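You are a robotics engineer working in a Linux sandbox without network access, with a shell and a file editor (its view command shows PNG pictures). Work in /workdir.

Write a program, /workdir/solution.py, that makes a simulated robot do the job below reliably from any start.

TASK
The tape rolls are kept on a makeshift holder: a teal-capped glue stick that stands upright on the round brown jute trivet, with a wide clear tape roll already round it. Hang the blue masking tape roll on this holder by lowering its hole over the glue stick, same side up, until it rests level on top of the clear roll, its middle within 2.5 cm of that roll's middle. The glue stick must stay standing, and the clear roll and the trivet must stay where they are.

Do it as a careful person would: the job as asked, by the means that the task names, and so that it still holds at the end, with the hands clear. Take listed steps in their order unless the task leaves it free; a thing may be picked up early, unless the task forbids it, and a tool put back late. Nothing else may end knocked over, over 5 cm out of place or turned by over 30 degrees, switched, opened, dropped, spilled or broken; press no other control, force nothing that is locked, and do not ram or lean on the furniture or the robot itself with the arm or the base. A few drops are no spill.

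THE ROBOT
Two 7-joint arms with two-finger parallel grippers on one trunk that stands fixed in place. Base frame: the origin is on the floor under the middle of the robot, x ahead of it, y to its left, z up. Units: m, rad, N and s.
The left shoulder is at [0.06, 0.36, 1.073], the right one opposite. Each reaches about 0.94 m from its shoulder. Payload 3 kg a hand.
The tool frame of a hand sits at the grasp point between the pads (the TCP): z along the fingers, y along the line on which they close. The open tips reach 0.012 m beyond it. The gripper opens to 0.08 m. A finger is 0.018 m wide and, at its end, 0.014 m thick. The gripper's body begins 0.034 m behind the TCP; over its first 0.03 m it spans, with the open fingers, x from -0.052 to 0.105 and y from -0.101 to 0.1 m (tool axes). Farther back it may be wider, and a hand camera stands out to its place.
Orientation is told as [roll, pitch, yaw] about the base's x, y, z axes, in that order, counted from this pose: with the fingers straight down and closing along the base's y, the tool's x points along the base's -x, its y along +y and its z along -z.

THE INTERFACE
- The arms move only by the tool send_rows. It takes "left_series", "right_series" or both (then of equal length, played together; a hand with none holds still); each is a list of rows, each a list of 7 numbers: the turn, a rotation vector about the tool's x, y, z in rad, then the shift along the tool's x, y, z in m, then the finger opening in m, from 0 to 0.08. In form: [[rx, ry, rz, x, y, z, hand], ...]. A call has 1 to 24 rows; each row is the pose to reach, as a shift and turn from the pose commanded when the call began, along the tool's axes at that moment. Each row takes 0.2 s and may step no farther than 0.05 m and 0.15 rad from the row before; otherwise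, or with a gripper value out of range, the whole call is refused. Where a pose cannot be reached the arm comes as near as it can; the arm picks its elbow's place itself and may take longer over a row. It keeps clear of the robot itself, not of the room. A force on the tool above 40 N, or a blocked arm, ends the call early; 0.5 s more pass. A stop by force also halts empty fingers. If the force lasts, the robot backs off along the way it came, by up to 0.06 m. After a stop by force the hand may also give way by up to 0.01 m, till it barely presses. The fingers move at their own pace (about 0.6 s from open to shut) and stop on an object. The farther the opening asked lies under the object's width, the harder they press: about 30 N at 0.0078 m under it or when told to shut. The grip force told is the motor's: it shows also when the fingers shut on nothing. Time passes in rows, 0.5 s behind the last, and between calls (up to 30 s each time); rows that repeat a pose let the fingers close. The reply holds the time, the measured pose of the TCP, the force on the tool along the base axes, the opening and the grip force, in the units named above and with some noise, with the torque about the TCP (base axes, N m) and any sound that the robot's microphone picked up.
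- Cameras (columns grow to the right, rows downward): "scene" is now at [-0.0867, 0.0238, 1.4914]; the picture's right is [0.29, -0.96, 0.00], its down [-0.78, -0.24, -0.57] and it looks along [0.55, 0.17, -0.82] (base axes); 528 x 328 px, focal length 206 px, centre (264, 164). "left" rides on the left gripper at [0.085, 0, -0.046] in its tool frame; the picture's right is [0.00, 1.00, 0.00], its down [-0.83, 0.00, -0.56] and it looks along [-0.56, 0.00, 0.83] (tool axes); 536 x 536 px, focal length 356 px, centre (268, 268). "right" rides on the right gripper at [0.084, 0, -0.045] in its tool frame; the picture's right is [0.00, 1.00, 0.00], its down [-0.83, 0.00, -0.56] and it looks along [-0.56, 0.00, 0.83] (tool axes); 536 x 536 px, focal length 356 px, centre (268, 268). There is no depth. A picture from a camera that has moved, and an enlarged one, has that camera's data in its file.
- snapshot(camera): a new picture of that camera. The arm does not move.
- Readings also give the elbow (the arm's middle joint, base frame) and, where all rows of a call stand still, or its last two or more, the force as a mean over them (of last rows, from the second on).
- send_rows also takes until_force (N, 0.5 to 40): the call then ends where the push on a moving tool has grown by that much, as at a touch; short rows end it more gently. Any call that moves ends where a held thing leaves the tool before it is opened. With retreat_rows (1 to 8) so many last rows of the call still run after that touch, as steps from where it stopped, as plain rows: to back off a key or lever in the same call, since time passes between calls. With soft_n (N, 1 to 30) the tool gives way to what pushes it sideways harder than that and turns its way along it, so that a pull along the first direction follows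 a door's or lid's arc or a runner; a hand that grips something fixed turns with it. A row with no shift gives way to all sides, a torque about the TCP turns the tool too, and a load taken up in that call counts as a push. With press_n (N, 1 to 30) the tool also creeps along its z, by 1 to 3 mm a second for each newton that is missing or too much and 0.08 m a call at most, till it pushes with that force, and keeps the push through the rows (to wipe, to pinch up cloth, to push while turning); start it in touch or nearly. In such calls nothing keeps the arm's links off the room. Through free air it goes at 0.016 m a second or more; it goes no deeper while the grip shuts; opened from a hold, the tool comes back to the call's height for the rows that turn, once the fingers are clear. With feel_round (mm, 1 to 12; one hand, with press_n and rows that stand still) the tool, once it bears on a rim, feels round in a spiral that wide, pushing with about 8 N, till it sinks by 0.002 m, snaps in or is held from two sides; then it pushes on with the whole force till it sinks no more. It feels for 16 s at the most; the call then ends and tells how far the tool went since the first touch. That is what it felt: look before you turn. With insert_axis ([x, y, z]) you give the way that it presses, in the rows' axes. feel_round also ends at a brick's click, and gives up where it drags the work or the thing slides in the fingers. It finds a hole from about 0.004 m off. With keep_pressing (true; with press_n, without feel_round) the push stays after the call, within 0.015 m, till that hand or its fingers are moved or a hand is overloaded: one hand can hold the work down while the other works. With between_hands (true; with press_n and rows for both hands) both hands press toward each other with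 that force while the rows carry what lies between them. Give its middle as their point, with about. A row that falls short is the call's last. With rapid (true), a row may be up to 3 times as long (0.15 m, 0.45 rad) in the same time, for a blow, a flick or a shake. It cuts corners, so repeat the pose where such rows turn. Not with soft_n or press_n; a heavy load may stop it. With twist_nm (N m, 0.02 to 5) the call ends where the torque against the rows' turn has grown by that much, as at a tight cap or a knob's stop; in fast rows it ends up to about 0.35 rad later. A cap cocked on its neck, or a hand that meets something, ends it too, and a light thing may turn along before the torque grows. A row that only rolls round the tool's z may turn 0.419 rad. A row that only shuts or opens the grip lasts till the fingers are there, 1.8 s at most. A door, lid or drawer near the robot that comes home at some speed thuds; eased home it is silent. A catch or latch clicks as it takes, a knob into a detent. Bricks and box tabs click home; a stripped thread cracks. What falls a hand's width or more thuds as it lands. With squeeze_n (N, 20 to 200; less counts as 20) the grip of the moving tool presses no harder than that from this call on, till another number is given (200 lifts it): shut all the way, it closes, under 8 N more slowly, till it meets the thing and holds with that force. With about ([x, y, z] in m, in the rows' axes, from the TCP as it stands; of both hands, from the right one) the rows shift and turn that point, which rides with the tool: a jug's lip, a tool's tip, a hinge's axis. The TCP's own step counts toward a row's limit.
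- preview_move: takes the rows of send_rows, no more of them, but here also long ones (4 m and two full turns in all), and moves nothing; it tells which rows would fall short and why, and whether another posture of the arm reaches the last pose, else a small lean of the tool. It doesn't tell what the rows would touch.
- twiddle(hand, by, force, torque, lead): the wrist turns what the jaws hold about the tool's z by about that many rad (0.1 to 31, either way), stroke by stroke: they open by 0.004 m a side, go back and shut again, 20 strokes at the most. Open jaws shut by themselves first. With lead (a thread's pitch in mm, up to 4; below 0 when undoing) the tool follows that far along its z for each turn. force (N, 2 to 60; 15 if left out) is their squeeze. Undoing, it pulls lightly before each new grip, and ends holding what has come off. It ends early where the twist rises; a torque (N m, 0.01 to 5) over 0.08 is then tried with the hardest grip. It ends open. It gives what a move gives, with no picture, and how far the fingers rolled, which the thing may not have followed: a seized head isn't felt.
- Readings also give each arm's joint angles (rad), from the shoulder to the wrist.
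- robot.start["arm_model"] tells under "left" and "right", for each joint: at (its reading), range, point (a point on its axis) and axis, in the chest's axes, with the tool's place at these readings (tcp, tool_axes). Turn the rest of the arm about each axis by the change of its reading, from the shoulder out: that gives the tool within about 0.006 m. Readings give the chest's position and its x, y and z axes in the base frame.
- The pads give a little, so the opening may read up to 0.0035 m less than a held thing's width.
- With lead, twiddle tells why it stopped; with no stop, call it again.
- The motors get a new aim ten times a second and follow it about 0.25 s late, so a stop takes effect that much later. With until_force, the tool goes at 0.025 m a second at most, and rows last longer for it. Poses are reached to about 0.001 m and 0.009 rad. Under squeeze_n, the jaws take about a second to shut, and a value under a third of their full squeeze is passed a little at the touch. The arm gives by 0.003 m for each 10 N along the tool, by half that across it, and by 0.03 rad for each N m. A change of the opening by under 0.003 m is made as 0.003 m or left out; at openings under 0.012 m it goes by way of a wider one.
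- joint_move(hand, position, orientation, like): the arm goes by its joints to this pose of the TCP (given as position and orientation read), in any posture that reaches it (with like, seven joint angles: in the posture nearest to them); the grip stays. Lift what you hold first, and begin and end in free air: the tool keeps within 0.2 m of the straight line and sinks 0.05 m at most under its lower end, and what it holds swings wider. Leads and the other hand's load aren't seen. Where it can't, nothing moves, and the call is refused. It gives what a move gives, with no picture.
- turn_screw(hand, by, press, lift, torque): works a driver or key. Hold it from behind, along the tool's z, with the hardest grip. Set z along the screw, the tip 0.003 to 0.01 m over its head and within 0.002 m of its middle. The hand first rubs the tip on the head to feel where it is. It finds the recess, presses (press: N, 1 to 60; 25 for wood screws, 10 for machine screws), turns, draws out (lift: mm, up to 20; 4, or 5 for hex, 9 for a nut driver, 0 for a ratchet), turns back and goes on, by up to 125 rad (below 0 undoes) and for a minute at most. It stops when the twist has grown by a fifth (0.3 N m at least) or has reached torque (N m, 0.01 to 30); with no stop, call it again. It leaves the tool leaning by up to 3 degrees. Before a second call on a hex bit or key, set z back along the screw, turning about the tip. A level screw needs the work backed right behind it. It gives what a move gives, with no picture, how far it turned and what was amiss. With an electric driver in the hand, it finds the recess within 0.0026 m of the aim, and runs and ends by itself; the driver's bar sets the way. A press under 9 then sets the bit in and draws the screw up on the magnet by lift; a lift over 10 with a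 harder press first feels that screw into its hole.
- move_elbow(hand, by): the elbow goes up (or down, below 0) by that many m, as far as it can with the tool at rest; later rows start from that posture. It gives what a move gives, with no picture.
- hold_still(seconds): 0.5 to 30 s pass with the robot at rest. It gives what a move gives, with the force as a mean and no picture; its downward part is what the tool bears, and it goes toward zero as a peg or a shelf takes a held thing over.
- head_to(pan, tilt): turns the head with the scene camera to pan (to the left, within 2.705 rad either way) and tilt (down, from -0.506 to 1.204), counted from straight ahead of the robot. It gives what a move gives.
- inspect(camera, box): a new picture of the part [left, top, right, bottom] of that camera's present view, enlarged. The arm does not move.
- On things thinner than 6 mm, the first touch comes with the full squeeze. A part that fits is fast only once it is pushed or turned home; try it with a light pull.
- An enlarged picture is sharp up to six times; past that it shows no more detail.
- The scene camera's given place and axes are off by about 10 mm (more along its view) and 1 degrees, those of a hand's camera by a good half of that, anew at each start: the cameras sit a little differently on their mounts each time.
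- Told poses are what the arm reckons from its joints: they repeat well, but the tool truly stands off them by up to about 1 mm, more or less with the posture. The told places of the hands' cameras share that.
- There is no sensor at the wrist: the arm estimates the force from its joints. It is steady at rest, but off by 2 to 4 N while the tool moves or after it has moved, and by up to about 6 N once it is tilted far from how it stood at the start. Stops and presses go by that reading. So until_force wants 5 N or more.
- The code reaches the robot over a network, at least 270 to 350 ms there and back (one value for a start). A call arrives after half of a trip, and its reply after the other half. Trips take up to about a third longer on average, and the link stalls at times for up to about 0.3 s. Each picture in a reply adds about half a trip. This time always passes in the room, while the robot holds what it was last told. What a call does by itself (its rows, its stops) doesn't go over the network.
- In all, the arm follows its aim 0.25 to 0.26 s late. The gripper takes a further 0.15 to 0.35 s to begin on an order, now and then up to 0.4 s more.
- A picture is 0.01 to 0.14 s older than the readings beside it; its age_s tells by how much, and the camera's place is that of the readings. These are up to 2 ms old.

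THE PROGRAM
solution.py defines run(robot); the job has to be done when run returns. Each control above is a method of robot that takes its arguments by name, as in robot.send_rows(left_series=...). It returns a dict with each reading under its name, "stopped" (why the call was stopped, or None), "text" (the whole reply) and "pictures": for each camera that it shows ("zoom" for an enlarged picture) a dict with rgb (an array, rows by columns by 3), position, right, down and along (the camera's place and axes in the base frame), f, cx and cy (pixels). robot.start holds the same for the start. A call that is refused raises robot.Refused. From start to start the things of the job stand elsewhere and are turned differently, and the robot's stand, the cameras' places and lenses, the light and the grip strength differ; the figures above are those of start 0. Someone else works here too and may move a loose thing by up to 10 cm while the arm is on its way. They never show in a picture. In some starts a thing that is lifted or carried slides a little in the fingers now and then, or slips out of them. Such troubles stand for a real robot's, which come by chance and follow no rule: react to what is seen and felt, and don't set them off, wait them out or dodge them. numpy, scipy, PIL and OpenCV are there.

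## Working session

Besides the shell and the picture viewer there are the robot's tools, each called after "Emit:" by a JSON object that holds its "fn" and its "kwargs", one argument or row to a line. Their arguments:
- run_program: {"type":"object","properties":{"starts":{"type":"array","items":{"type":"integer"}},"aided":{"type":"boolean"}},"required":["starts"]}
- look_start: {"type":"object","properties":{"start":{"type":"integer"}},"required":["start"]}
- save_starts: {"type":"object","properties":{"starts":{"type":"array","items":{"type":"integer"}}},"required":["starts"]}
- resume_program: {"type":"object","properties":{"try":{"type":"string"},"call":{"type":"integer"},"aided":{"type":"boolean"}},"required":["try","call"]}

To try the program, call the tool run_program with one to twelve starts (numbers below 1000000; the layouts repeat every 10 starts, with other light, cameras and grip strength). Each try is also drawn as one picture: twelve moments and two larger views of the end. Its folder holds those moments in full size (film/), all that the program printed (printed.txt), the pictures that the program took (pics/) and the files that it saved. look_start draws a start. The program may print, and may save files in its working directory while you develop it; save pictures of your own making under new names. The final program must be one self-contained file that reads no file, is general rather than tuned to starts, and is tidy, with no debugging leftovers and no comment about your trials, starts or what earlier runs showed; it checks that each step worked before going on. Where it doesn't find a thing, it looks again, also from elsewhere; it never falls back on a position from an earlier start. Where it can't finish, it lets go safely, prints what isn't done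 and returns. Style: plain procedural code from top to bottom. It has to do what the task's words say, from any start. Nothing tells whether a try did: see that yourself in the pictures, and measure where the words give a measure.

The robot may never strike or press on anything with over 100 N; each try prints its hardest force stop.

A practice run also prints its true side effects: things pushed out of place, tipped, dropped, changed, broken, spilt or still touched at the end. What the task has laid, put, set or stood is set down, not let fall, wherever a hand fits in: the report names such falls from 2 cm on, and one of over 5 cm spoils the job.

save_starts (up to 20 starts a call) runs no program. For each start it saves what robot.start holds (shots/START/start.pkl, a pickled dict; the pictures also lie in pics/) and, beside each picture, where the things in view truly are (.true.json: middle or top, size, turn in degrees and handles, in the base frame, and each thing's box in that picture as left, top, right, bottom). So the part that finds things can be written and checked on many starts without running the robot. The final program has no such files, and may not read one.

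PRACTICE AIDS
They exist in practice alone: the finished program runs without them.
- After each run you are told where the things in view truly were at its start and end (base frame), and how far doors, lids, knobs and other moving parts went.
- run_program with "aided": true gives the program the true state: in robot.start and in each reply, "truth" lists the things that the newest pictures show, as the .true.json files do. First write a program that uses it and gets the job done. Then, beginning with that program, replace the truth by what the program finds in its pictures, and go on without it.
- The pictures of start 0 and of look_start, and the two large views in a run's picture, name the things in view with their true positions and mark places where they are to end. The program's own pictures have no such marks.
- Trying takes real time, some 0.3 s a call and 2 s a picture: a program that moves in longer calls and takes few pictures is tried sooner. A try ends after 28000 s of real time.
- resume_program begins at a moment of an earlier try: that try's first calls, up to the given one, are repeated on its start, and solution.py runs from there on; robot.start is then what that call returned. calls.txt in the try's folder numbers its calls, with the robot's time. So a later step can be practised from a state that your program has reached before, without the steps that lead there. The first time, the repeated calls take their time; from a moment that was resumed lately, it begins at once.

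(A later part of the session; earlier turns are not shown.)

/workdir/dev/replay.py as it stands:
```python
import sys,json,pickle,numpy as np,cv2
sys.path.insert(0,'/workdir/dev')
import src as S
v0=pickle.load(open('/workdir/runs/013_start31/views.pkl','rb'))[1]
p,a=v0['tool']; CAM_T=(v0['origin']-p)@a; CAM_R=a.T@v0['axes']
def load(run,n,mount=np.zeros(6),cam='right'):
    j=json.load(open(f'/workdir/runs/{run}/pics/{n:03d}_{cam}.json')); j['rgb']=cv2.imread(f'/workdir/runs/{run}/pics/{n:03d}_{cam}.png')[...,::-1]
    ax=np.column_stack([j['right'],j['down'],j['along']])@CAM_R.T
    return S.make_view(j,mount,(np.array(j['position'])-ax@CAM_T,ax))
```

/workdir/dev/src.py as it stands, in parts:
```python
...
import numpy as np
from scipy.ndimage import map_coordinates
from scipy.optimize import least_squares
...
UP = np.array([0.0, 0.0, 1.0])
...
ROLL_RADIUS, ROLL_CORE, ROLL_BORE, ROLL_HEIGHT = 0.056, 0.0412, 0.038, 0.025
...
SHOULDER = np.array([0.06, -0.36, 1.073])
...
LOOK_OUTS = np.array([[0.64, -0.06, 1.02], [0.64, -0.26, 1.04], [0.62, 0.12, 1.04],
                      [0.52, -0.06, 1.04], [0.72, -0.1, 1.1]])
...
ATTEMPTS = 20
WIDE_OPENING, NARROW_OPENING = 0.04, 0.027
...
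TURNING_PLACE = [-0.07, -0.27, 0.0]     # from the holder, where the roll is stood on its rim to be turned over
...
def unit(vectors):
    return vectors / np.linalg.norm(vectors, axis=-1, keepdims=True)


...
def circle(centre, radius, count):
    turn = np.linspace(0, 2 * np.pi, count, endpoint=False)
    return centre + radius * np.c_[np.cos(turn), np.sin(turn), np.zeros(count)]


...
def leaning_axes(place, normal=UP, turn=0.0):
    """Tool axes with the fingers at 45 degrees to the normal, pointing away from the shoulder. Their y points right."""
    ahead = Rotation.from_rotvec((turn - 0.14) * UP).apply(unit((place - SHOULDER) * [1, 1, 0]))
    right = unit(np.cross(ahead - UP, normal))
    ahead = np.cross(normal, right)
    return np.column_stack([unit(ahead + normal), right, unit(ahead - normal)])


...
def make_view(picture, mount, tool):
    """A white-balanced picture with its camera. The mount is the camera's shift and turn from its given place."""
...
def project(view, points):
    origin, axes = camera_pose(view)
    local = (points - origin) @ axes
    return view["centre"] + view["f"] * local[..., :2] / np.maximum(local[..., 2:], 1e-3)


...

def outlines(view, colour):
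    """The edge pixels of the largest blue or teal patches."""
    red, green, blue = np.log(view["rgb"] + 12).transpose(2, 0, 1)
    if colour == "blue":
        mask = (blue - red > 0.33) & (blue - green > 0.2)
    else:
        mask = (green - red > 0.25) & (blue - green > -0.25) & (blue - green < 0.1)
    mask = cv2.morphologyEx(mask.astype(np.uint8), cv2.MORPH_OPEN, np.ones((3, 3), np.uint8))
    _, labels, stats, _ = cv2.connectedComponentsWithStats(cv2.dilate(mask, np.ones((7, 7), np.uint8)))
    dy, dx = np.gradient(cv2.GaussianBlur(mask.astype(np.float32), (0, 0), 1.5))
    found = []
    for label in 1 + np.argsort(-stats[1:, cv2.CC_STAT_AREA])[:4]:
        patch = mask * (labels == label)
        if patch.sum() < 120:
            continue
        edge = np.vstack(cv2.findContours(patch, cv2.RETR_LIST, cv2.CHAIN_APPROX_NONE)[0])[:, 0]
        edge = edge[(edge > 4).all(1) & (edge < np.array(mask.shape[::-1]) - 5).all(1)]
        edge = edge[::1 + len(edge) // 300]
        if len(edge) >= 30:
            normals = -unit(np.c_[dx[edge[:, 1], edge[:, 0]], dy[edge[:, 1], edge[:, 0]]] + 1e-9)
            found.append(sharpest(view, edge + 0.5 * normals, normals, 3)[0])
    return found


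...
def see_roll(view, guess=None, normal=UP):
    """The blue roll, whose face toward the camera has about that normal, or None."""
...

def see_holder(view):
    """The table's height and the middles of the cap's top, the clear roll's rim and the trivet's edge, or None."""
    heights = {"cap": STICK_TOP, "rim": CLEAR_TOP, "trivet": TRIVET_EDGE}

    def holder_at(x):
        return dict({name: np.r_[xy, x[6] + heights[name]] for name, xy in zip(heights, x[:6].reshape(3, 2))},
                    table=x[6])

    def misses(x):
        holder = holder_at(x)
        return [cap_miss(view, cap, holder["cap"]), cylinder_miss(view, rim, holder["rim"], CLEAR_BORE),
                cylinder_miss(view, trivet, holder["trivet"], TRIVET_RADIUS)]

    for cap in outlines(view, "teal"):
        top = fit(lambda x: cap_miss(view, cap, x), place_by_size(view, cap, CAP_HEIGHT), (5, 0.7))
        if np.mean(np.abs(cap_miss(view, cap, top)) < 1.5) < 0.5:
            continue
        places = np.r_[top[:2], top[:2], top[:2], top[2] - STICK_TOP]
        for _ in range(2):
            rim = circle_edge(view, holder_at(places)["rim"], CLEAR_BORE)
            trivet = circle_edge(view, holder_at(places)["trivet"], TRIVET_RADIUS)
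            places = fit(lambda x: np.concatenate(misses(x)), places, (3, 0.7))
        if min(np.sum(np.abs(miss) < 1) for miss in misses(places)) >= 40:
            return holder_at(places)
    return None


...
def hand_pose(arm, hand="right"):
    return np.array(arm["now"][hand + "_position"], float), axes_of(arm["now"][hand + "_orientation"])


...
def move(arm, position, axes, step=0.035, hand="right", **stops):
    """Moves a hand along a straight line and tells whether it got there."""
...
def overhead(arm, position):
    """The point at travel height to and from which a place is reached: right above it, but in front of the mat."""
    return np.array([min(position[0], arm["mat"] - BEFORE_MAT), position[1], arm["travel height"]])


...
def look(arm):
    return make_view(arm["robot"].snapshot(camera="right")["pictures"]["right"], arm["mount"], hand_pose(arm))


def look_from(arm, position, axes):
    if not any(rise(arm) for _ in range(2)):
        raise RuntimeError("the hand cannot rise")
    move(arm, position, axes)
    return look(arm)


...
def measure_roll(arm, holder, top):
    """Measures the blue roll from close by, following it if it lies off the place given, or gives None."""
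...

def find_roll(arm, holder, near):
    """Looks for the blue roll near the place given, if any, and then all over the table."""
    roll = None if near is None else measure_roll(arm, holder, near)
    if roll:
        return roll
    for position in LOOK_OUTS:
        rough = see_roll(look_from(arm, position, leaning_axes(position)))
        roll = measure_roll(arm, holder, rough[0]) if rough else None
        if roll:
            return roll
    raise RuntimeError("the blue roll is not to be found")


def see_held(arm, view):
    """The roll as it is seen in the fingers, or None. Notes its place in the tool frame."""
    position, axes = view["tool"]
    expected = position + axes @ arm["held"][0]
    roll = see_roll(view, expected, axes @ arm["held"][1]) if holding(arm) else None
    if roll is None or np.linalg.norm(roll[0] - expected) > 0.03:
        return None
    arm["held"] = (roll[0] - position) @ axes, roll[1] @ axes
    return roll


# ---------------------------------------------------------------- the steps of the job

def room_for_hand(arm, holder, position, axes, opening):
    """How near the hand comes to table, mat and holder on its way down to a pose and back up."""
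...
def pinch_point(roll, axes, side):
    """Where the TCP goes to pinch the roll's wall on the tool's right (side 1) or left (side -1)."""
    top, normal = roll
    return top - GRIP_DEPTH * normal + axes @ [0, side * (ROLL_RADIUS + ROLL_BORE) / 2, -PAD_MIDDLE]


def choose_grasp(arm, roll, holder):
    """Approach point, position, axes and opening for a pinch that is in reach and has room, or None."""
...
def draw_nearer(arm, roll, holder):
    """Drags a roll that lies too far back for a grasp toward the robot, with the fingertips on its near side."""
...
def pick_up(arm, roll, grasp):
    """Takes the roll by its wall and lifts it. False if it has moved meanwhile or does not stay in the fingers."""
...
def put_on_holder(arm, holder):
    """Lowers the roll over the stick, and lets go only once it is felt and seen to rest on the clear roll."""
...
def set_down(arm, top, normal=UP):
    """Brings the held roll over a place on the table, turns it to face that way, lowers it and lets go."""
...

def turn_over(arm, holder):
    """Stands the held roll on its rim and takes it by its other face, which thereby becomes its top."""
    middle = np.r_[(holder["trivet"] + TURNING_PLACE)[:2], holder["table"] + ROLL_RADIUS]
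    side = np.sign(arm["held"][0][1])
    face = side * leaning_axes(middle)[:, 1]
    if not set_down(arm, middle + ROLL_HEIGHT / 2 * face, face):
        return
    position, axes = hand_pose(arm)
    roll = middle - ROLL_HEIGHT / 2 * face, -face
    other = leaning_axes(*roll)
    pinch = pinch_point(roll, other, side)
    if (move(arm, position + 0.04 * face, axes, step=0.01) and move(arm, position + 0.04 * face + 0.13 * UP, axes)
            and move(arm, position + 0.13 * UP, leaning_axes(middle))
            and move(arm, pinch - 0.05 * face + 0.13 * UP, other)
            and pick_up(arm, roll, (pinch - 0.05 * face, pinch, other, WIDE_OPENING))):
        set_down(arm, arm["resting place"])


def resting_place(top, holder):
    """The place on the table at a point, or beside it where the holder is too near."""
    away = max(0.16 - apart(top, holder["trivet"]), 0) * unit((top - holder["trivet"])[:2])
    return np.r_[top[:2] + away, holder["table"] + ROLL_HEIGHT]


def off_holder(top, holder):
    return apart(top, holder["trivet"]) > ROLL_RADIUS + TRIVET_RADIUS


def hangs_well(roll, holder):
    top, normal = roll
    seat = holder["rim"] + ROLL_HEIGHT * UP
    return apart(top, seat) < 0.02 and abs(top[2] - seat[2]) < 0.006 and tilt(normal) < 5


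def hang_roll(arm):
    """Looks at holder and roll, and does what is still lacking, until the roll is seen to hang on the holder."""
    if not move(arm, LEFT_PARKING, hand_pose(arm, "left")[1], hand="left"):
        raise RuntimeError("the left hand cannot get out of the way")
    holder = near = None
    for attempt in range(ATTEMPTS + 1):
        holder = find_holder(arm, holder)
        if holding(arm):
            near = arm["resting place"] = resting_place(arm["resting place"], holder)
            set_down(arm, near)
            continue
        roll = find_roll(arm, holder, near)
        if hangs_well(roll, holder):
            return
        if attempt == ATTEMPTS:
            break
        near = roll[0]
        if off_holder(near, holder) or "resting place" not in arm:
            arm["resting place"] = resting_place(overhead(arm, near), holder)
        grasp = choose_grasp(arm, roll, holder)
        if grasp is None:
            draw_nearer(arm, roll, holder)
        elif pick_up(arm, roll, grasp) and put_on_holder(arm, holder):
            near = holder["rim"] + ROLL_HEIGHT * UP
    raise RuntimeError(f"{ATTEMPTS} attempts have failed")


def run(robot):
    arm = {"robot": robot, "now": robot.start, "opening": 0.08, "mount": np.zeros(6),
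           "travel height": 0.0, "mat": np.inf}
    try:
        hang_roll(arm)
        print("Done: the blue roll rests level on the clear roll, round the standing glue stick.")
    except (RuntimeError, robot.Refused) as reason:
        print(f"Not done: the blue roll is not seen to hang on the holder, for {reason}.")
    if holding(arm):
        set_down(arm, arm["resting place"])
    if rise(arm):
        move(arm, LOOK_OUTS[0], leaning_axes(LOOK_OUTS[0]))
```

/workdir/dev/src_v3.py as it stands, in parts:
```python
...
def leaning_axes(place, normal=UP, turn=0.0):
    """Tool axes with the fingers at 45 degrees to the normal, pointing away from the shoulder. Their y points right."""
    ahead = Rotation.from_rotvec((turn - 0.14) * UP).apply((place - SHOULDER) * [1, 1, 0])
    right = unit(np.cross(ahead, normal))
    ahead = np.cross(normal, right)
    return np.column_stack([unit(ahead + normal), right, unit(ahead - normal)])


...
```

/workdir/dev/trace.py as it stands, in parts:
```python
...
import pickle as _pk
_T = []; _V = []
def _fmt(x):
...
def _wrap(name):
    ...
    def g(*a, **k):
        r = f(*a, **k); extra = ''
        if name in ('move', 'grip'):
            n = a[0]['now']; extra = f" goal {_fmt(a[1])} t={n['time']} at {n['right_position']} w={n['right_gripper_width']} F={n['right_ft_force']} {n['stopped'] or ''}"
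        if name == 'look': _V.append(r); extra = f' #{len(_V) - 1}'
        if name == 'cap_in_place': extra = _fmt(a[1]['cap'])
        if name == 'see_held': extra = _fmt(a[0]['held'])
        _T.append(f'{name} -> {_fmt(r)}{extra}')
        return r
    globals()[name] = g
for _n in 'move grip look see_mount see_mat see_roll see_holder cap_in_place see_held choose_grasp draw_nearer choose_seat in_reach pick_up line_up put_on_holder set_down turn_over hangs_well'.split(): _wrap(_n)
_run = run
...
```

View /tmp/z.png

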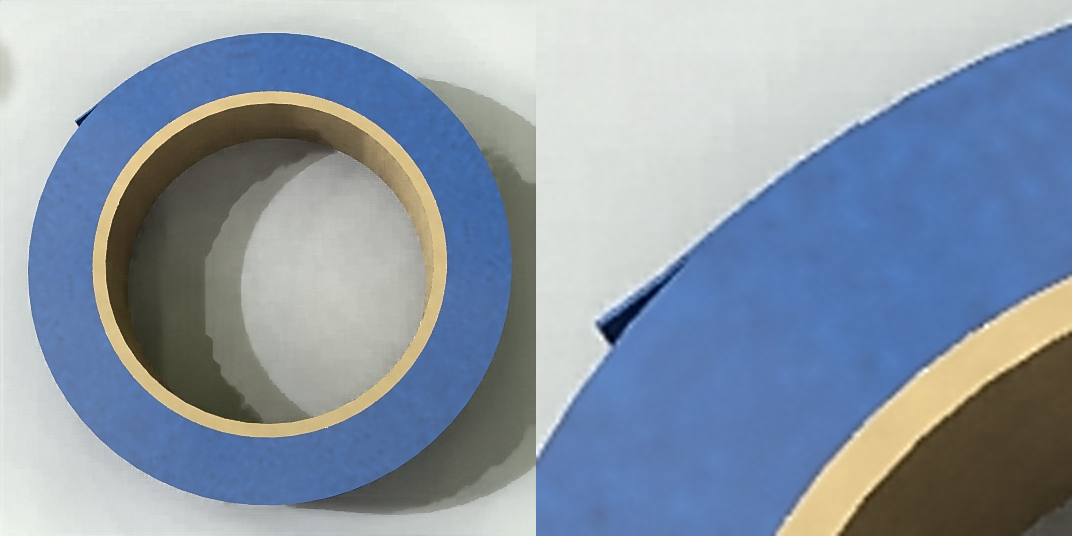

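```bash
cd /workdir; python3 - <<'E'
p='/workdir/dev/src.py'; s=open(p).read()
def rep(a,b,n=1):
    global s
    assert s.count(a)==n,(s.count(a),a)
    s=s.replace(a,b)
def between(a,b,new):
    global s
    i=s.index(a); j=s.index(b,i); s=s[:i]+new+s[j:]
rep('from scipy.ndimage import map_coordinates','from scipy.ndimage import map_coordinates, median_filter')
rep('''    ahead = Rotation.from_rotvec((turn - 0.14) * UP).apply(unit((place - SHOULDER) * [1, 1, 0]))
    right = unit(np.cross(ahead - UP, normal))
    ahead = np.cross(normal, right)
''','''    ahead = Rotation.from_rotvec((turn - 0.14) * UP).apply((place - SHOULDER) * [1, 1, 0])
    right = unit(np.cross(unit(ahead - (ahead @ normal) * normal) - UP, normal))
    ahead = np.cross(normal, right)
''')
between('def outlines(','    mask = cv2.morphologyEx(mask.astype','''def colour_mask(view, colour):
    red, green, blue = np.log(view["rgb"] + 12).transpose(2, 0, 1)
    if colour == "blue":
        return ((blue - red > 0.33) & (blue - green > 0.2)).astype(np.uint8)
    return ((green - red > 0.25) & (blue - green > -0.25) & (blue - green < 0.1)).astype(np.uint8)


def outlines(view, colour):
    """The edge pixels of the largest blue or teal patches."""
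''')
rep('cv2.morphologyEx(mask.astype(np.uint8), cv2.MORPH_OPEN, np.ones((3, 3), np.uint8))','cv2.morphologyEx(colour_mask(view, colour), cv2.MORPH_OPEN, np.ones((3, 3), np.uint8))')
rep('def see_holder(view):','''def stands(roll, table):
    return abs(roll[1][2]) < 0.07 and abs(roll[0][2] - table - ROLL_RADIUS) < 0.007


def see_standing(view, table):
    """The blue roll if it stands on its rim, with the face that shows as its top, or None."""
    rolls = (see_roll(view, None, normal) for normal in circle(np.zeros(3), 1.0, 8))
    return next((roll for roll in rolls if roll and stands(roll, table)), None)


def see_winding(view, top):
    """Which way the tape's loose end points, which tells the side that is up: 1 anticlockwise, -1 clockwise, 0 unsure.

    Seen from above, the outline rises slowly toward the loose end and drops at once behind it.
    """
    step = 0.0001
    rings = np.array([circle(top, ROLL_RADIUS + more, 720) for more in np.arange(-0.002, 0.004, step)])
    blue = map_coordinates(colour_mask(view, "blue").astype(float), project(view, rings).T[::-1], order=1)
    outline = blue.sum(1) * step
    bulge = outline - median_filter(outline, 121, mode="wrap")
    bulge = np.roll(bulge, 20 - bulge.argmax())
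    before, after = bulge[8:16].mean(), bulge[25:33].mean()
    if bulge[20] < 0.001 or abs(min(before, after)) > 0.0003 or abs(before - after) < 0.0004:
        return 0
    return np.sign(before - after)


def see_holder(view):''')
between('def find_roll(','def see_held(','''def find_roll(arm, holder, near):
    """Looks for the blue roll near the place given, if any, and then all over the table."""
    roll = None if near is None else measure_roll(arm, holder, near)
    if roll:
        return roll
    for position in LOOK_OUTS:
        view = look_from(arm, position, leaning_axes(position))
        rough = see_standing(view, holder["table"]) or see_roll(view)
        roll = rough if rough is None or stands(rough, holder["table"]) else measure_roll(arm, holder, rough[0])
        if roll:
            return roll
    raise RuntimeError("the blue roll is not to be found")


def is_overturned(arm, roll):
    """Whether the roll under the camera is seen to lie with the other side up than when it was first seen."""
    pixels = project(look(arm), circle(roll[0], ROLL_RADIUS + 0.008, 36))
    box = np.r_[pixels.min(0), pixels.max(0)].astype(int).tolist()
    picture = arm["robot"].inspect(camera="right", box=box)["pictures"]["zoom"]
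    winding = see_winding(make_view(picture, arm["mount"], hand_pose(arm)), roll[0])
    arm["winding"] = arm["winding"] or winding
    return winding * arm["winding"] < 0


''')
between('def turn_over(','def resting_place(','''def lay_flat(arm, holder, roll):
    """Takes a roll that stands on its rim by the face given, and lays it down with that face up."""
    for _ in range(3):
        axes = leaning_axes(*roll)
        position = pinch_point(roll, axes, np.sign(axes[2, 1]))
        approach = position + 0.05 * roll[1]
        if min(room_for_hand(arm, holder, at, axes, WIDE_OPENING) for at in (approach, position)) < 0.005:
            raise RuntimeError("the hand cannot get at the blue roll, which stands on its rim")
        if pick_up(arm, roll, (approach, position, axes, WIDE_OPENING)):
            set_down(arm, arm["resting place"])
            return
        roll = see_roll(look(arm), *roll)
        if roll is None or not stands(roll, holder["table"]):
            return


def turn_over(arm, holder):
    """Stands the held roll on its rim and lays it down from its other face."""
    middle = np.r_[(holder["trivet"] + TURNING_PLACE)[:2], holder["table"] + ROLL_RADIUS]
    face = np.sign(arm["held"][0][1]) * leaning_axes(middle)[:, 1]
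    arm["resting place"] = resting_place(middle, holder)
    if not set_down(arm, middle + ROLL_HEIGHT / 2 * face, face):
        return
    position, axes = hand_pose(arm)
    high = position + 0.13 * UP
    way_round = [(position + 0.04 * face, axes), (high + 0.04 * face, axes), (high, leaning_axes(middle)),
                 (high - 0.06 * face, leaning_axes(middle, -face))]
    if all(move(arm, *pose, step=0.02) for pose in way_round):
        lay_flat(arm, holder, (middle - ROLL_HEIGHT / 2 * face, -face))


''')
between('        roll = find_roll(arm, holder, near)\n        if hangs_well','    raise RuntimeError(f"{ATTEMPTS}','''        roll = find_roll(arm, holder, near)
        standing, near = stands(roll, holder["table"]), roll[0]
        overturned = not standing and is_overturned(arm, roll)
        if hangs_well(roll, holder) and not overturned:
            return
        if attempt == ATTEMPTS:
            break
        if off_holder(near, holder) or "resting place" not in arm:
            arm["resting place"] = resting_place(overhead(arm, near), holder)
        if standing:
            lay_flat(arm, holder, roll)
            near = arm["resting place"]
            continue
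        grasp = choose_grasp(arm, roll, holder)
        if grasp is None:
            draw_nearer(arm, roll, holder)
        elif not pick_up(arm, roll, grasp):
            continue
        elif overturned:
            turn_over(arm, holder)
            near = arm["resting place"]
        elif put_on_holder(arm, holder):
            near = holder["rim"] + ROLL_HEIGHT * UP
''')
rep('"travel height": 0.0, "mat": np.inf}','"travel height": 0.0, "mat": np.inf, "winding": 0}')
open(p,'w').write(s)
E
sed -i "s/set_down turn_over hangs_well/set_down turn_over lay_flat see_standing see_winding is_overturned hangs_well/" dev/trace.py
python3 - <<'E'
p='/workdir/dev/trace.py'; s=open(p).read()
s=s.replace("        if name == 'cap_in_place'","        if name == 'see_winding': _Z.append((dict(a[0], rgb=a[0]['rgb'].astype(np.float16)), a[1], r))\n        if name == 'cap_in_place'").replace("_T = []; _V = []","_T = []; _V = []; _Z = []")
s+="        _pk.dump(_Z, open('zooms.pkl', 'wb'))\n"
open(p,'w').write(s)
E
cat > dev/prelude4.py <<'E'


# ---- practice harness: has the roll turned over twice, by lying about the first winding until it has been turned once
_turn = turn_over; _over = is_overturned; _n = {'turns': 0, 'first': None}
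def turn_over(arm, holder):
    _turn(arm, holder); _n['turns'] += 1
def is_overturned(arm, roll):
    r = _over(arm, roll); print('winding', _Z[-1][2], 'turns', _n['turns'])
    return r or _n['turns'] == 0
E
cat dev/src.py dev/trace.py dev/prelude4.py > solution.py; python3 - <<'E'
import sys; sys.path.insert(0,'/workdir/dev')
from replay import *
for R in ('014_start0','015_start0'):
  for z,m,tool,roll,_ in pickle.load(open(f'/workdir/runs/{R}/zooms.pkl','rb')):
    print(S.see_winding(S.make_view(z,m,tool),roll[0]))
E
```

```text
1.0
1.0
```

Emit:
{"fn": "run_program", "kwargs": {
  "starts": [0,1,6],
  "aided": true
}}

```text
start 0: the program ran to its end; ended at 197 s after 111 calls; force stops 0; side effects: none; picture: runs/016_start0/film.png
truly, at the start (base frame, m): masking tape middle [0.762, -0.107, 0.772], turned 154.0 degrees; wide tape roll middle [0.78, 0.1, 0.79], turned -90.0 degrees; glue stick cap middle [0.78, 0.1, 0.849], turned -90.0 degrees; glue stick middle [0.78, 0.1, 0.808], turned -90.0 degrees; round jute trivet middle [0.78, 0.1, 0.763], turned -90.0 degrees
truly, at the end (base frame, m): masking tape middle [0.781, 0.092, 0.825], turned 174.0 degrees; wide tape roll middle [0.78, 0.1, 0.79], turned -90.0 degrees; glue stick cap middle [0.78, 0.1, 0.849], turned -90.0 degrees; glue stick middle [0.78, 0.1, 0.808], turned -90.0 degrees; round jute trivet middle [0.78, 0.1, 0.763], turned -90.0 degrees; wood chip middle [0.96, -0.02, 0.838], turned -115.0 degrees
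winding 1.0 turns 0
winding -1.0 turns 1
winding 1.0 turns 2
winding 1.0 turns 2
Done: the blue roll rests level on the clear roll, round the standing glue stick.

start 1: the program ran to its end; ended at 206 s after 111 calls; force stops 0; side effects: none; picture: runs/016_start1/film.png
truly, at the start (base frame, m): masking tape middle [0.882, -0.151, 0.772], turned 151.0 degrees; wide tape roll middle [0.83, 0.05, 0.79], turned -90.0 degrees; glue stick cap middle [0.83, 0.05, 0.849], turned -90.0 degrees; glue stick middle [0.83, 0.05, 0.808], turned -90.0 degrees; round jute trivet middle [0.83, 0.05, 0.763], turned -90.0 degrees; pen stand with a star middle [1.009, 0.292, 0.802], turned -114.0 degrees
truly, at the end (base frame, m): masking tape middle [0.829, 0.04, 0.825], turned -177.0 degrees; wide tape roll middle [0.83, 0.05, 0.79], turned -90.0 degrees; glue stick cap middle [0.83, 0.05, 0.849], turned -90.0 degrees; glue stick middle [0.83, 0.05, 0.808], turned -90.0 degrees; round jute trivet middle [0.83, 0.05, 0.763], turned -90.0 degrees
winding 1.0 turns 0
winding -1.0 turns 1
winding 1.0 turns 2
winding 1.0 turns 2
Done: the blue roll rests level on the clear roll, round the standing glue stick.

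start 6: the program ran to its end; ended at 210 s after 129 calls; force stops 0; side effects: none; picture: runs/016_start6/film.png
truly, at the start (base frame, m): masking tape middle [0.704, -0.073, 0.772], turned -116.0 degrees; wide tape roll middle [0.73, 0.15, 0.79], turned -90.0 degrees; glue stick cap middle [0.73, 0.15, 0.849], turned -90.0 degrees; glue stick middle [0.73, 0.15, 0.808], turned -90.0 degrees; round jute trivet middle [0.73, 0.15, 0.763], turned -90.0 degrees; white tape liner middle [0.935, -0.243, 0.832], its own corners [[0.941, -0.219, 0.831], [0.899, -0.292, 0.829], [0.918, -0.277, 0.831], [0.977, -0.205, 0.838]], 100% lying open
truly, at the end (base frame, m): masking tape middle [0.73, 0.141, 0.825], turned -80.0 degrees; wide tape roll middle [0.73, 0.15, 0.79], turned -90.0 degrees; glue stick cap middle [0.73, 0.15, 0.849], turned -90.0 degrees; glue stick middle [0.73, 0.15, 0.808], turned -90.0 degrees; wood chip middle [0.91, 0.03, 0.838], turned -115.0 degrees; round jute trivet middle [0.73, 0.15, 0.763], turned -90.0 degrees; white tape liner middle [0.987, -0.168, 0.839], its own corners [[0.986, -0.134, 0.838], [0.97, -0.196, 0.837], [0.992, -0.179, 0.838], [0.992, -0.132, 0.838]], 100% lying open; white tape liner middle [0.971, -0.21, 0.835], its own corners [[0.941, -0.172, 0.835], [0.991, -0.251, 0.83], [1.0, -0.246, 0.834], [0.965, -0.185, 0.84]], 100% lying open; craft stick middle [1.01, -0.064, 0.842], turned -132.0 degrees; craft stick middle [1.002, -0.141, 0.838], turned -81.0 degrees; craft stick middle [1.005, -0.152, 0.84], turned -168.0 degrees; craft stick middle [0.995, -0.191, 0.831], turned -40.0 degrees; craft stick middle [1.018, -0.143, 0.837], turned -81.0 degrees; half stick middle [1.027, -0.122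, 0.841], turned -124.0 degrees; craft stick middle [1.018, -0.163, 0.837], turned -137.0 degrees; magenta ribbon middle [1.025, -0.155, 0.84], its own corners [[1.014, -0.151, 0.844], [1.01, -0.205, 0.833], [1.021, -0.203, 0.832], [1.054, -0.114, 0.837]], 100% lying open
truly, parts that move: bead box lid turns from 0 (shut) to 150 (open) degrees: -0 at the start, -0 to -0 on the way, -0 at the end
winding 1.0 turns 0
winding 1.0 turns 0
winding -1.0 turns 1
winding 1.0 turns 2
winding 1.0 turns 2
Done: the blue roll rests level on the clear roll, round the standing glue stick.
```

```bash
cd /workdir; cat > dev/wtest.py <<'E'
import sys,glob; sys.path.insert(0,'/workdir/dev')
from replay import *
from scipy.ndimage import map_coordinates, median_filter
def prof(view,top):
    step=1e-4
    rings=np.array([S.circle(top,S.ROLL_RADIUS+m,720) for m in np.arange(-0.002,0.004,step)])
    blue=map_coordinates(S.colour_mask(view,'blue').astype(float),S.project(view,rings).T[::-1],order=1)
    o=blue.sum(1)*step; b=o-median_filter(o,121,mode='wrap'); k=b.argmax(); b=np.roll(b,20-k)*1000
    return k/2,b,o
for f in sorted(glob.glob('/workdir/runs/0*/zooms.pkl')):
    if int(f.split('/')[-2][:3])<int(sys.argv[1]): continue
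    out=[]
    for v,top,w in pickle.load(open(f,'rb')):
        v['rgb']=v['rgb'].astype(np.float32); k,b,o=prof(v,top)
        out.append('[%+d/%+d @%3d pk%.1f b%.1f a%.1f rest%.1f]'%(w,S.see_winding(v,top),k,b[20],b[8:16].mean(),b[25:33].mean(),b[60:-20].max()))
    print(f.split('/')[-2],*out)
E
python3 dev/wtest.py 16
```

```text
016_start0 [+1/+1 @ 65 pk1.6 b0.7 a-0.0 rest0.3] [-1/-1 @315 pk1.6 b-0.1 a0.7 rest0.1] [+1/+1 @ 69 pk1.5 b0.7 a-0.1 rest0.3] [+1/+1 @ 84 pk1.5 b0.6 a-0.0 rest0.3]
016_start1 [+1/+1 @ 62 pk1.4 b0.7 a-0.0 rest0.2] [-1/-1 @299 pk1.6 b-0.0 a0.7 rest0.2] [+1/+1 @ 78 pk1.5 b0.6 a-0.1 rest0.3] [+1/+1 @ 95 pk1.6 b0.7 a-0.1 rest0.3]
016_start6 [+1/+1 @155 pk1.6 b0.8 a0.1 rest0.2] [+1/+1 @154 pk1.7 b0.8 a0.1 rest0.2] [-1/-1 @219 pk1.6 b0.1 a0.7 rest0.2] [+1/+1 @167 pk1.5 b0.8 a0.0 rest0.2] [+1/+1 @190 pk1.6 b0.7 a-0.1 rest0.2]
```

View /workdir/runs/016_start6/film.png

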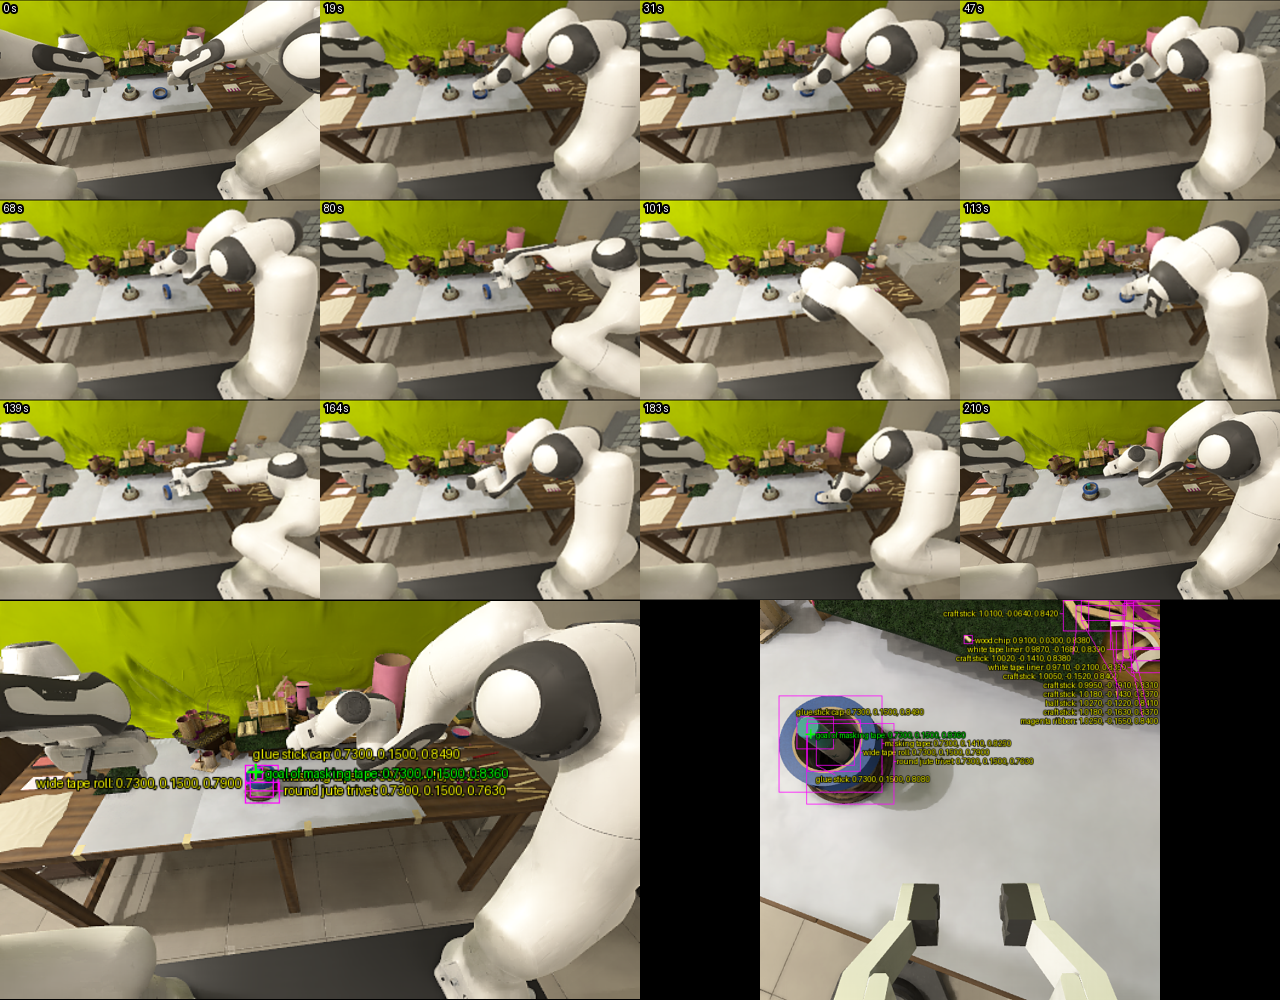

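```bash
cd /workdir; cat > dev/prelude5.py <<'E'


# ---- practice harness: a roll taken for overturned on the holder; a roll left standing at some angle
_real = run; _turn = turn_over; _over = is_overturned; _put = put_on_holder; _n = {'turns': 0, 'puts': 0}
def turn_over(arm, holder):
    _turn(arm, holder); _n['turns'] += 1
def is_overturned(arm, roll):
    r = _over(arm, roll); print('winding', _Z[-1][2], 'at', roll[0].round(3))
    return r or (_n['k'] is None and _n['turns'] == 0 and roll[0][2] > 0.82)
def put_on_holder(arm, holder):
    _n['puts'] += 1
    if _n['k'] is None or _n['puts'] > 1: return _put(arm, holder)
    az, dx, dy = _n['k']
    middle = np.r_[(holder["trivet"] + [dx, dy, 0])[:2], holder["table"] + ROLL_RADIUS]
    face = Rotation.from_rotvec(az * UP).apply(-leaning_axes(middle)[:, 1])
    print('stood', set_down(arm, middle + ROLL_HEIGHT / 2 * face, face), middle.round(3), face.round(2))
    p, a = hand_pose(arm); move(arm, p + 0.04 * face, a, step=.02); move(arm, p + 0.04 * face + 0.13 * UP, a); move(arm, p + 0.13 * UP, leaning_axes(middle))
    _T.append('===== stood')
    return False
def run(robot):
    p = robot.start['right_position']
    table = {(0.6319,-0.2552,1.0228): None, (0.6352,-0.2861,0.9612): (-0.6, -0.05, -0.27), (0.6087,-0.2777,0.9809): (-1.2, -0.1, -0.3),
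             (0.5379,-0.2357,1.0147): (0.25, -0.03, -0.3), (0.5233,-0.1776,1.0252): (-1.55, -0.12, -0.25)}
    _n['k'] = table[min(table, key=lambda q: np.linalg.norm(np.array(q) - p))]; print('case', _n['k'])
    _real(robot)
E
cat dev/src.py dev/trace.py dev/prelude5.py > solution.py; python3 -c "import ast;ast.parse(open('solution.py').read())"
```

```text
(no output)
```

Emit:
{"fn": "run_program", "kwargs": {
  "starts": [2,13,14,15,8],
  "aided": true
}}

```text
start 2: the program ran to its end; ended at 156 s after 114 calls; force stops 0; side effects: none; picture: runs/017_start2/film.png
truly, at the start (base frame, m): masking tape middle [0.802, -0.114, 0.772], turned 129.0 degrees; wide tape roll middle [0.78, 0.1, 0.79], turned -90.0 degrees; glue stick cap middle [0.78, 0.1, 0.849], turned -90.0 degrees; glue stick middle [0.78, 0.1, 0.808], turned -90.0 degrees; round jute trivet middle [0.78, 0.1, 0.763], turned -90.0 degrees; white tape liner middle [0.985, -0.293, 0.832], its own corners [[0.991, -0.269, 0.831], [0.949, -0.342, 0.829], [0.968, -0.327, 0.831], [1.027, -0.255, 0.838]], 100% lying open; pen stand with a star middle [0.959, 0.342, 0.802], turned -114.0 degrees; white tape liner middle [1.021, -0.26, 0.835], its own corners [[0.991, -0.222, 0.835], [1.041, -0.301, 0.83], [1.05, -0.296, 0.834], [1.015, -0.235, 0.84]], 100% lying open; wood chip middle [0.96, -0.02, 0.838], turned -115.0 degrees; white tape liner middle [1.037, -0.218, 0.839], its own corners [[1.036, -0.184, 0.838], [1.02, -0.246, 0.837], [1.042, -0.229, 0.838], [1.042, -0.182, 0.838]], 100% lying open
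truly, at the end (base frame, m): masking tape middle [0.777, 0.092, 0.825], turned 173.0 degrees; wide tape roll middle [0.78, 0.1, 0.79], turned -90.0 degrees; glue stick cap middle [0.78, 0.1, 0.849], turned -90.0 degrees; glue stick middle [0.78, 0.1, 0.808], turned -90.0 degrees; round jute trivet middle [0.78, 0.1, 0.763], turned -90.0 degrees; wood chip middle [0.96, -0.02, 0.838], turned -115.0 degrees
case None
winding 1.0 at [ 0.8   -0.115  0.784]
winding 1.0 at [ 0.798 -0.116  0.785]
winding 1.0 at [ 0.843 -0.14   0.785]
winding 1.0 at [ 0.836 -0.143  0.785]
winding 1.0 at [0.778 0.09  0.838]
winding 1.0 at [ 0.723 -0.103  0.785]
winding 1.0 at [0.775 0.091 0.838]
Done: the blue roll rests level on the clear roll, round the standing glue stick.

start 13: the program ran to its end; ended at 318 s after 170 calls; force stops 0; side effects: none; picture: runs/017_start13/film.png
truly, at the start (base frame, m): masking tape middle [0.769, -0.158, 0.772], turned -131.0 degrees; wide tape roll middle [0.73, 0.05, 0.79], turned -90.0 degrees; glue stick cap middle [0.73, 0.05, 0.849], turned -90.0 degrees; glue stick middle [0.73, 0.05, 0.808], turned -90.0 degrees; round jute trivet middle [0.73, 0.05, 0.763], turned -90.0 degrees; pen stand with a star middle [0.909, 0.292, 0.802], turned -114.0 degrees
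truly, at the end (base frame, m): masking tape middle [0.685, -0.242, 0.772], turned -158.0 degrees; wide tape roll middle [0.73, 0.05, 0.79], turned -90.0 degrees; glue stick cap middle [0.73, 0.05, 0.849], turned -90.0 degrees; glue stick middle [0.73, 0.05, 0.808], turned -90.0 degrees; round jute trivet middle [0.73, 0.05, 0.763], turned -90.0 degrees; wood chip middle [0.91, -0.07, 0.838], turned -115.0 degrees; green turf mat middle [1.028, -0.037, 0.833], turned -90.0 degrees; striped stick panel middle [1.045, -0.012, 0.93], turned -86.0 degrees; craft stick middle [1.01, -0.164, 0.842], turned -132.0 degrees; stick house frame middle [1.045, -0.012, 0.915], turned -86.0 degrees; craft stick middle [1.035, -0.138, 0.838], turned -131.0 degrees
truly, parts that move: bead box lid turns from 0 (shut) to 150 (open) degrees: -0 at the start, -0 to -0 on the way, -0 at the end
case (0.25, -0.03, -0.3)
winding 1.0 at [ 0.77  -0.157  0.786]
stood True [ 0.701 -0.249  0.818] [-0.28  0.96  0.  ]
Not done: the blue roll is not seen to hang on the holder, for 20 attempts have failed.

start 14: the program ran to its end; ended at 151 s after 93 calls; force stops 0; side effects: none; picture: runs/017_start14/film.png
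truly, at the start (base frame, m): masking tape middle [0.764, -0.144, 0.772], turned 74.0 degrees; wide tape roll middle [0.78, 0.1, 0.79], turned -90.0 degrees; glue stick cap middle [0.78, 0.1, 0.849], turned -90.0 degrees; glue stick middle [0.78, 0.1, 0.808], turned -90.0 degrees; round jute trivet middle [0.78, 0.1, 0.763], turned -90.0 degrees
truly, at the end (base frame, m): masking tape middle [0.781, 0.091, 0.825], turned 84.0 degrees; wide tape roll middle [0.78, 0.1, 0.79], turned -90.0 degrees; glue stick cap middle [0.78, 0.1, 0.849], turned -90.0 degrees; glue stick middle [0.78, 0.1, 0.808], turned -90.0 degrees; round jute trivet middle [0.78, 0.1, 0.763], turned -90.0 degrees; wood chip middle [0.96, -0.02, 0.838], turned -115.0 degrees
truly, parts that move: bead box lid turns from 0 (shut) to 150 (open) degrees: -0 at the start, -0 to -0 on the way, -0 at the end
case (0.25, -0.03, -0.3)
winding 1.0 at [ 0.765 -0.145  0.785]
winding 1.0 at [ 0.85  -0.135  0.785]
stood True [ 0.752 -0.201  0.816] [-0.33  0.94  0.  ]
winding 1.0 at [ 0.746 -0.192  0.785]
winding 1.0 at [0.782 0.091 0.837]
Done: the blue roll rests level on the clear roll, round the standing glue stick.

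start 15: the program ran to its end; ended at 195 s after 136 calls; force stops 0; side effects: none; picture: runs/017_start15/film.png
truly, at the start (base frame, m): masking tape middle [0.717, -0.14, 0.772], turned 138.0 degrees; wide tape roll middle [0.78, 0.1, 0.79], turned -90.0 degrees; glue stick cap middle [0.78, 0.1, 0.849], turned -90.0 degrees; glue stick middle [0.78, 0.1, 0.808], turned -90.0 degrees; round jute trivet middle [0.78, 0.1, 0.763], turned -90.0 degrees
truly, at the end (base frame, m): masking tape middle [0.777, 0.092, 0.825], turned 171.0 degrees; wide tape roll middle [0.78, 0.1, 0.79], turned -90.0 degrees; glue stick cap middle [0.78, 0.1, 0.849], turned -90.0 degrees; glue stick middle [0.78, 0.1, 0.808], turned -90.0 degrees; round jute trivet middle [0.78, 0.1, 0.763], turned -90.0 degrees
case (0.25, -0.03, -0.3)
winding 1.0 at [ 0.716 -0.139  0.785]
winding 1.0 at [ 0.707 -0.046  0.784]
stood False [ 0.748 -0.199  0.814] [-0.33  0.94  0.  ]
winding 1.0 at [ 0.768 -0.133  0.784]
winding 1.0 at [ 0.766 -0.134  0.785]
winding 1.0 at [ 0.766 -0.135  0.784]
winding 1.0 at [ 0.724 -0.079  0.784]
winding 1.0 at [0.776 0.093 0.838]
Done: the blue roll rests level on the clear roll, round the standing glue stick.

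start 8: the program ran to its end; ended at 277 s after 158 calls; force stops 0; side effects: masking tape is still touched; picture: runs/017_start8/film.png
truly, at the start (base frame, m): masking tape middle [0.667, -0.102, 0.772], turned -82.0 degrees; wide tape roll middle [0.78, 0.1, 0.79], turned -90.0 degrees; glue stick cap middle [0.78, 0.1, 0.849], turned -90.0 degrees; glue stick middle [0.78, 0.1, 0.808], turned -90.0 degrees; round jute trivet middle [0.78, 0.1, 0.763], turned -90.0 degrees; pen stand with a star middle [0.959, 0.342, 0.802], turned -114.0 degrees
truly, at the end (base frame, m): masking tape middle [0.628, -0.016, 1.013], turned -71.0 degrees; wide tape roll middle [0.78, 0.1, 0.79], turned -90.0 degrees; glue stick cap middle [0.78, 0.1, 0.849], turned -90.0 degrees; glue stick middle [0.78, 0.1, 0.808], turned -90.0 degrees; round jute trivet middle [0.78, 0.1, 0.763], turned -90.0 degrees; wood chip middle [0.96, -0.02, 0.838], turned -115.0 degrees
case (-1.55, -0.12, -0.25)
winding 1.0 at [ 0.667 -0.101  0.786]
winding 1.0 at [ 0.663 -0.194  0.786]
stood False [ 0.66  -0.149  0.817] [0.98 0.22 0.  ]
Not done: the blue roll is not seen to hang on the holder, for 20 attempts have failed.
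```

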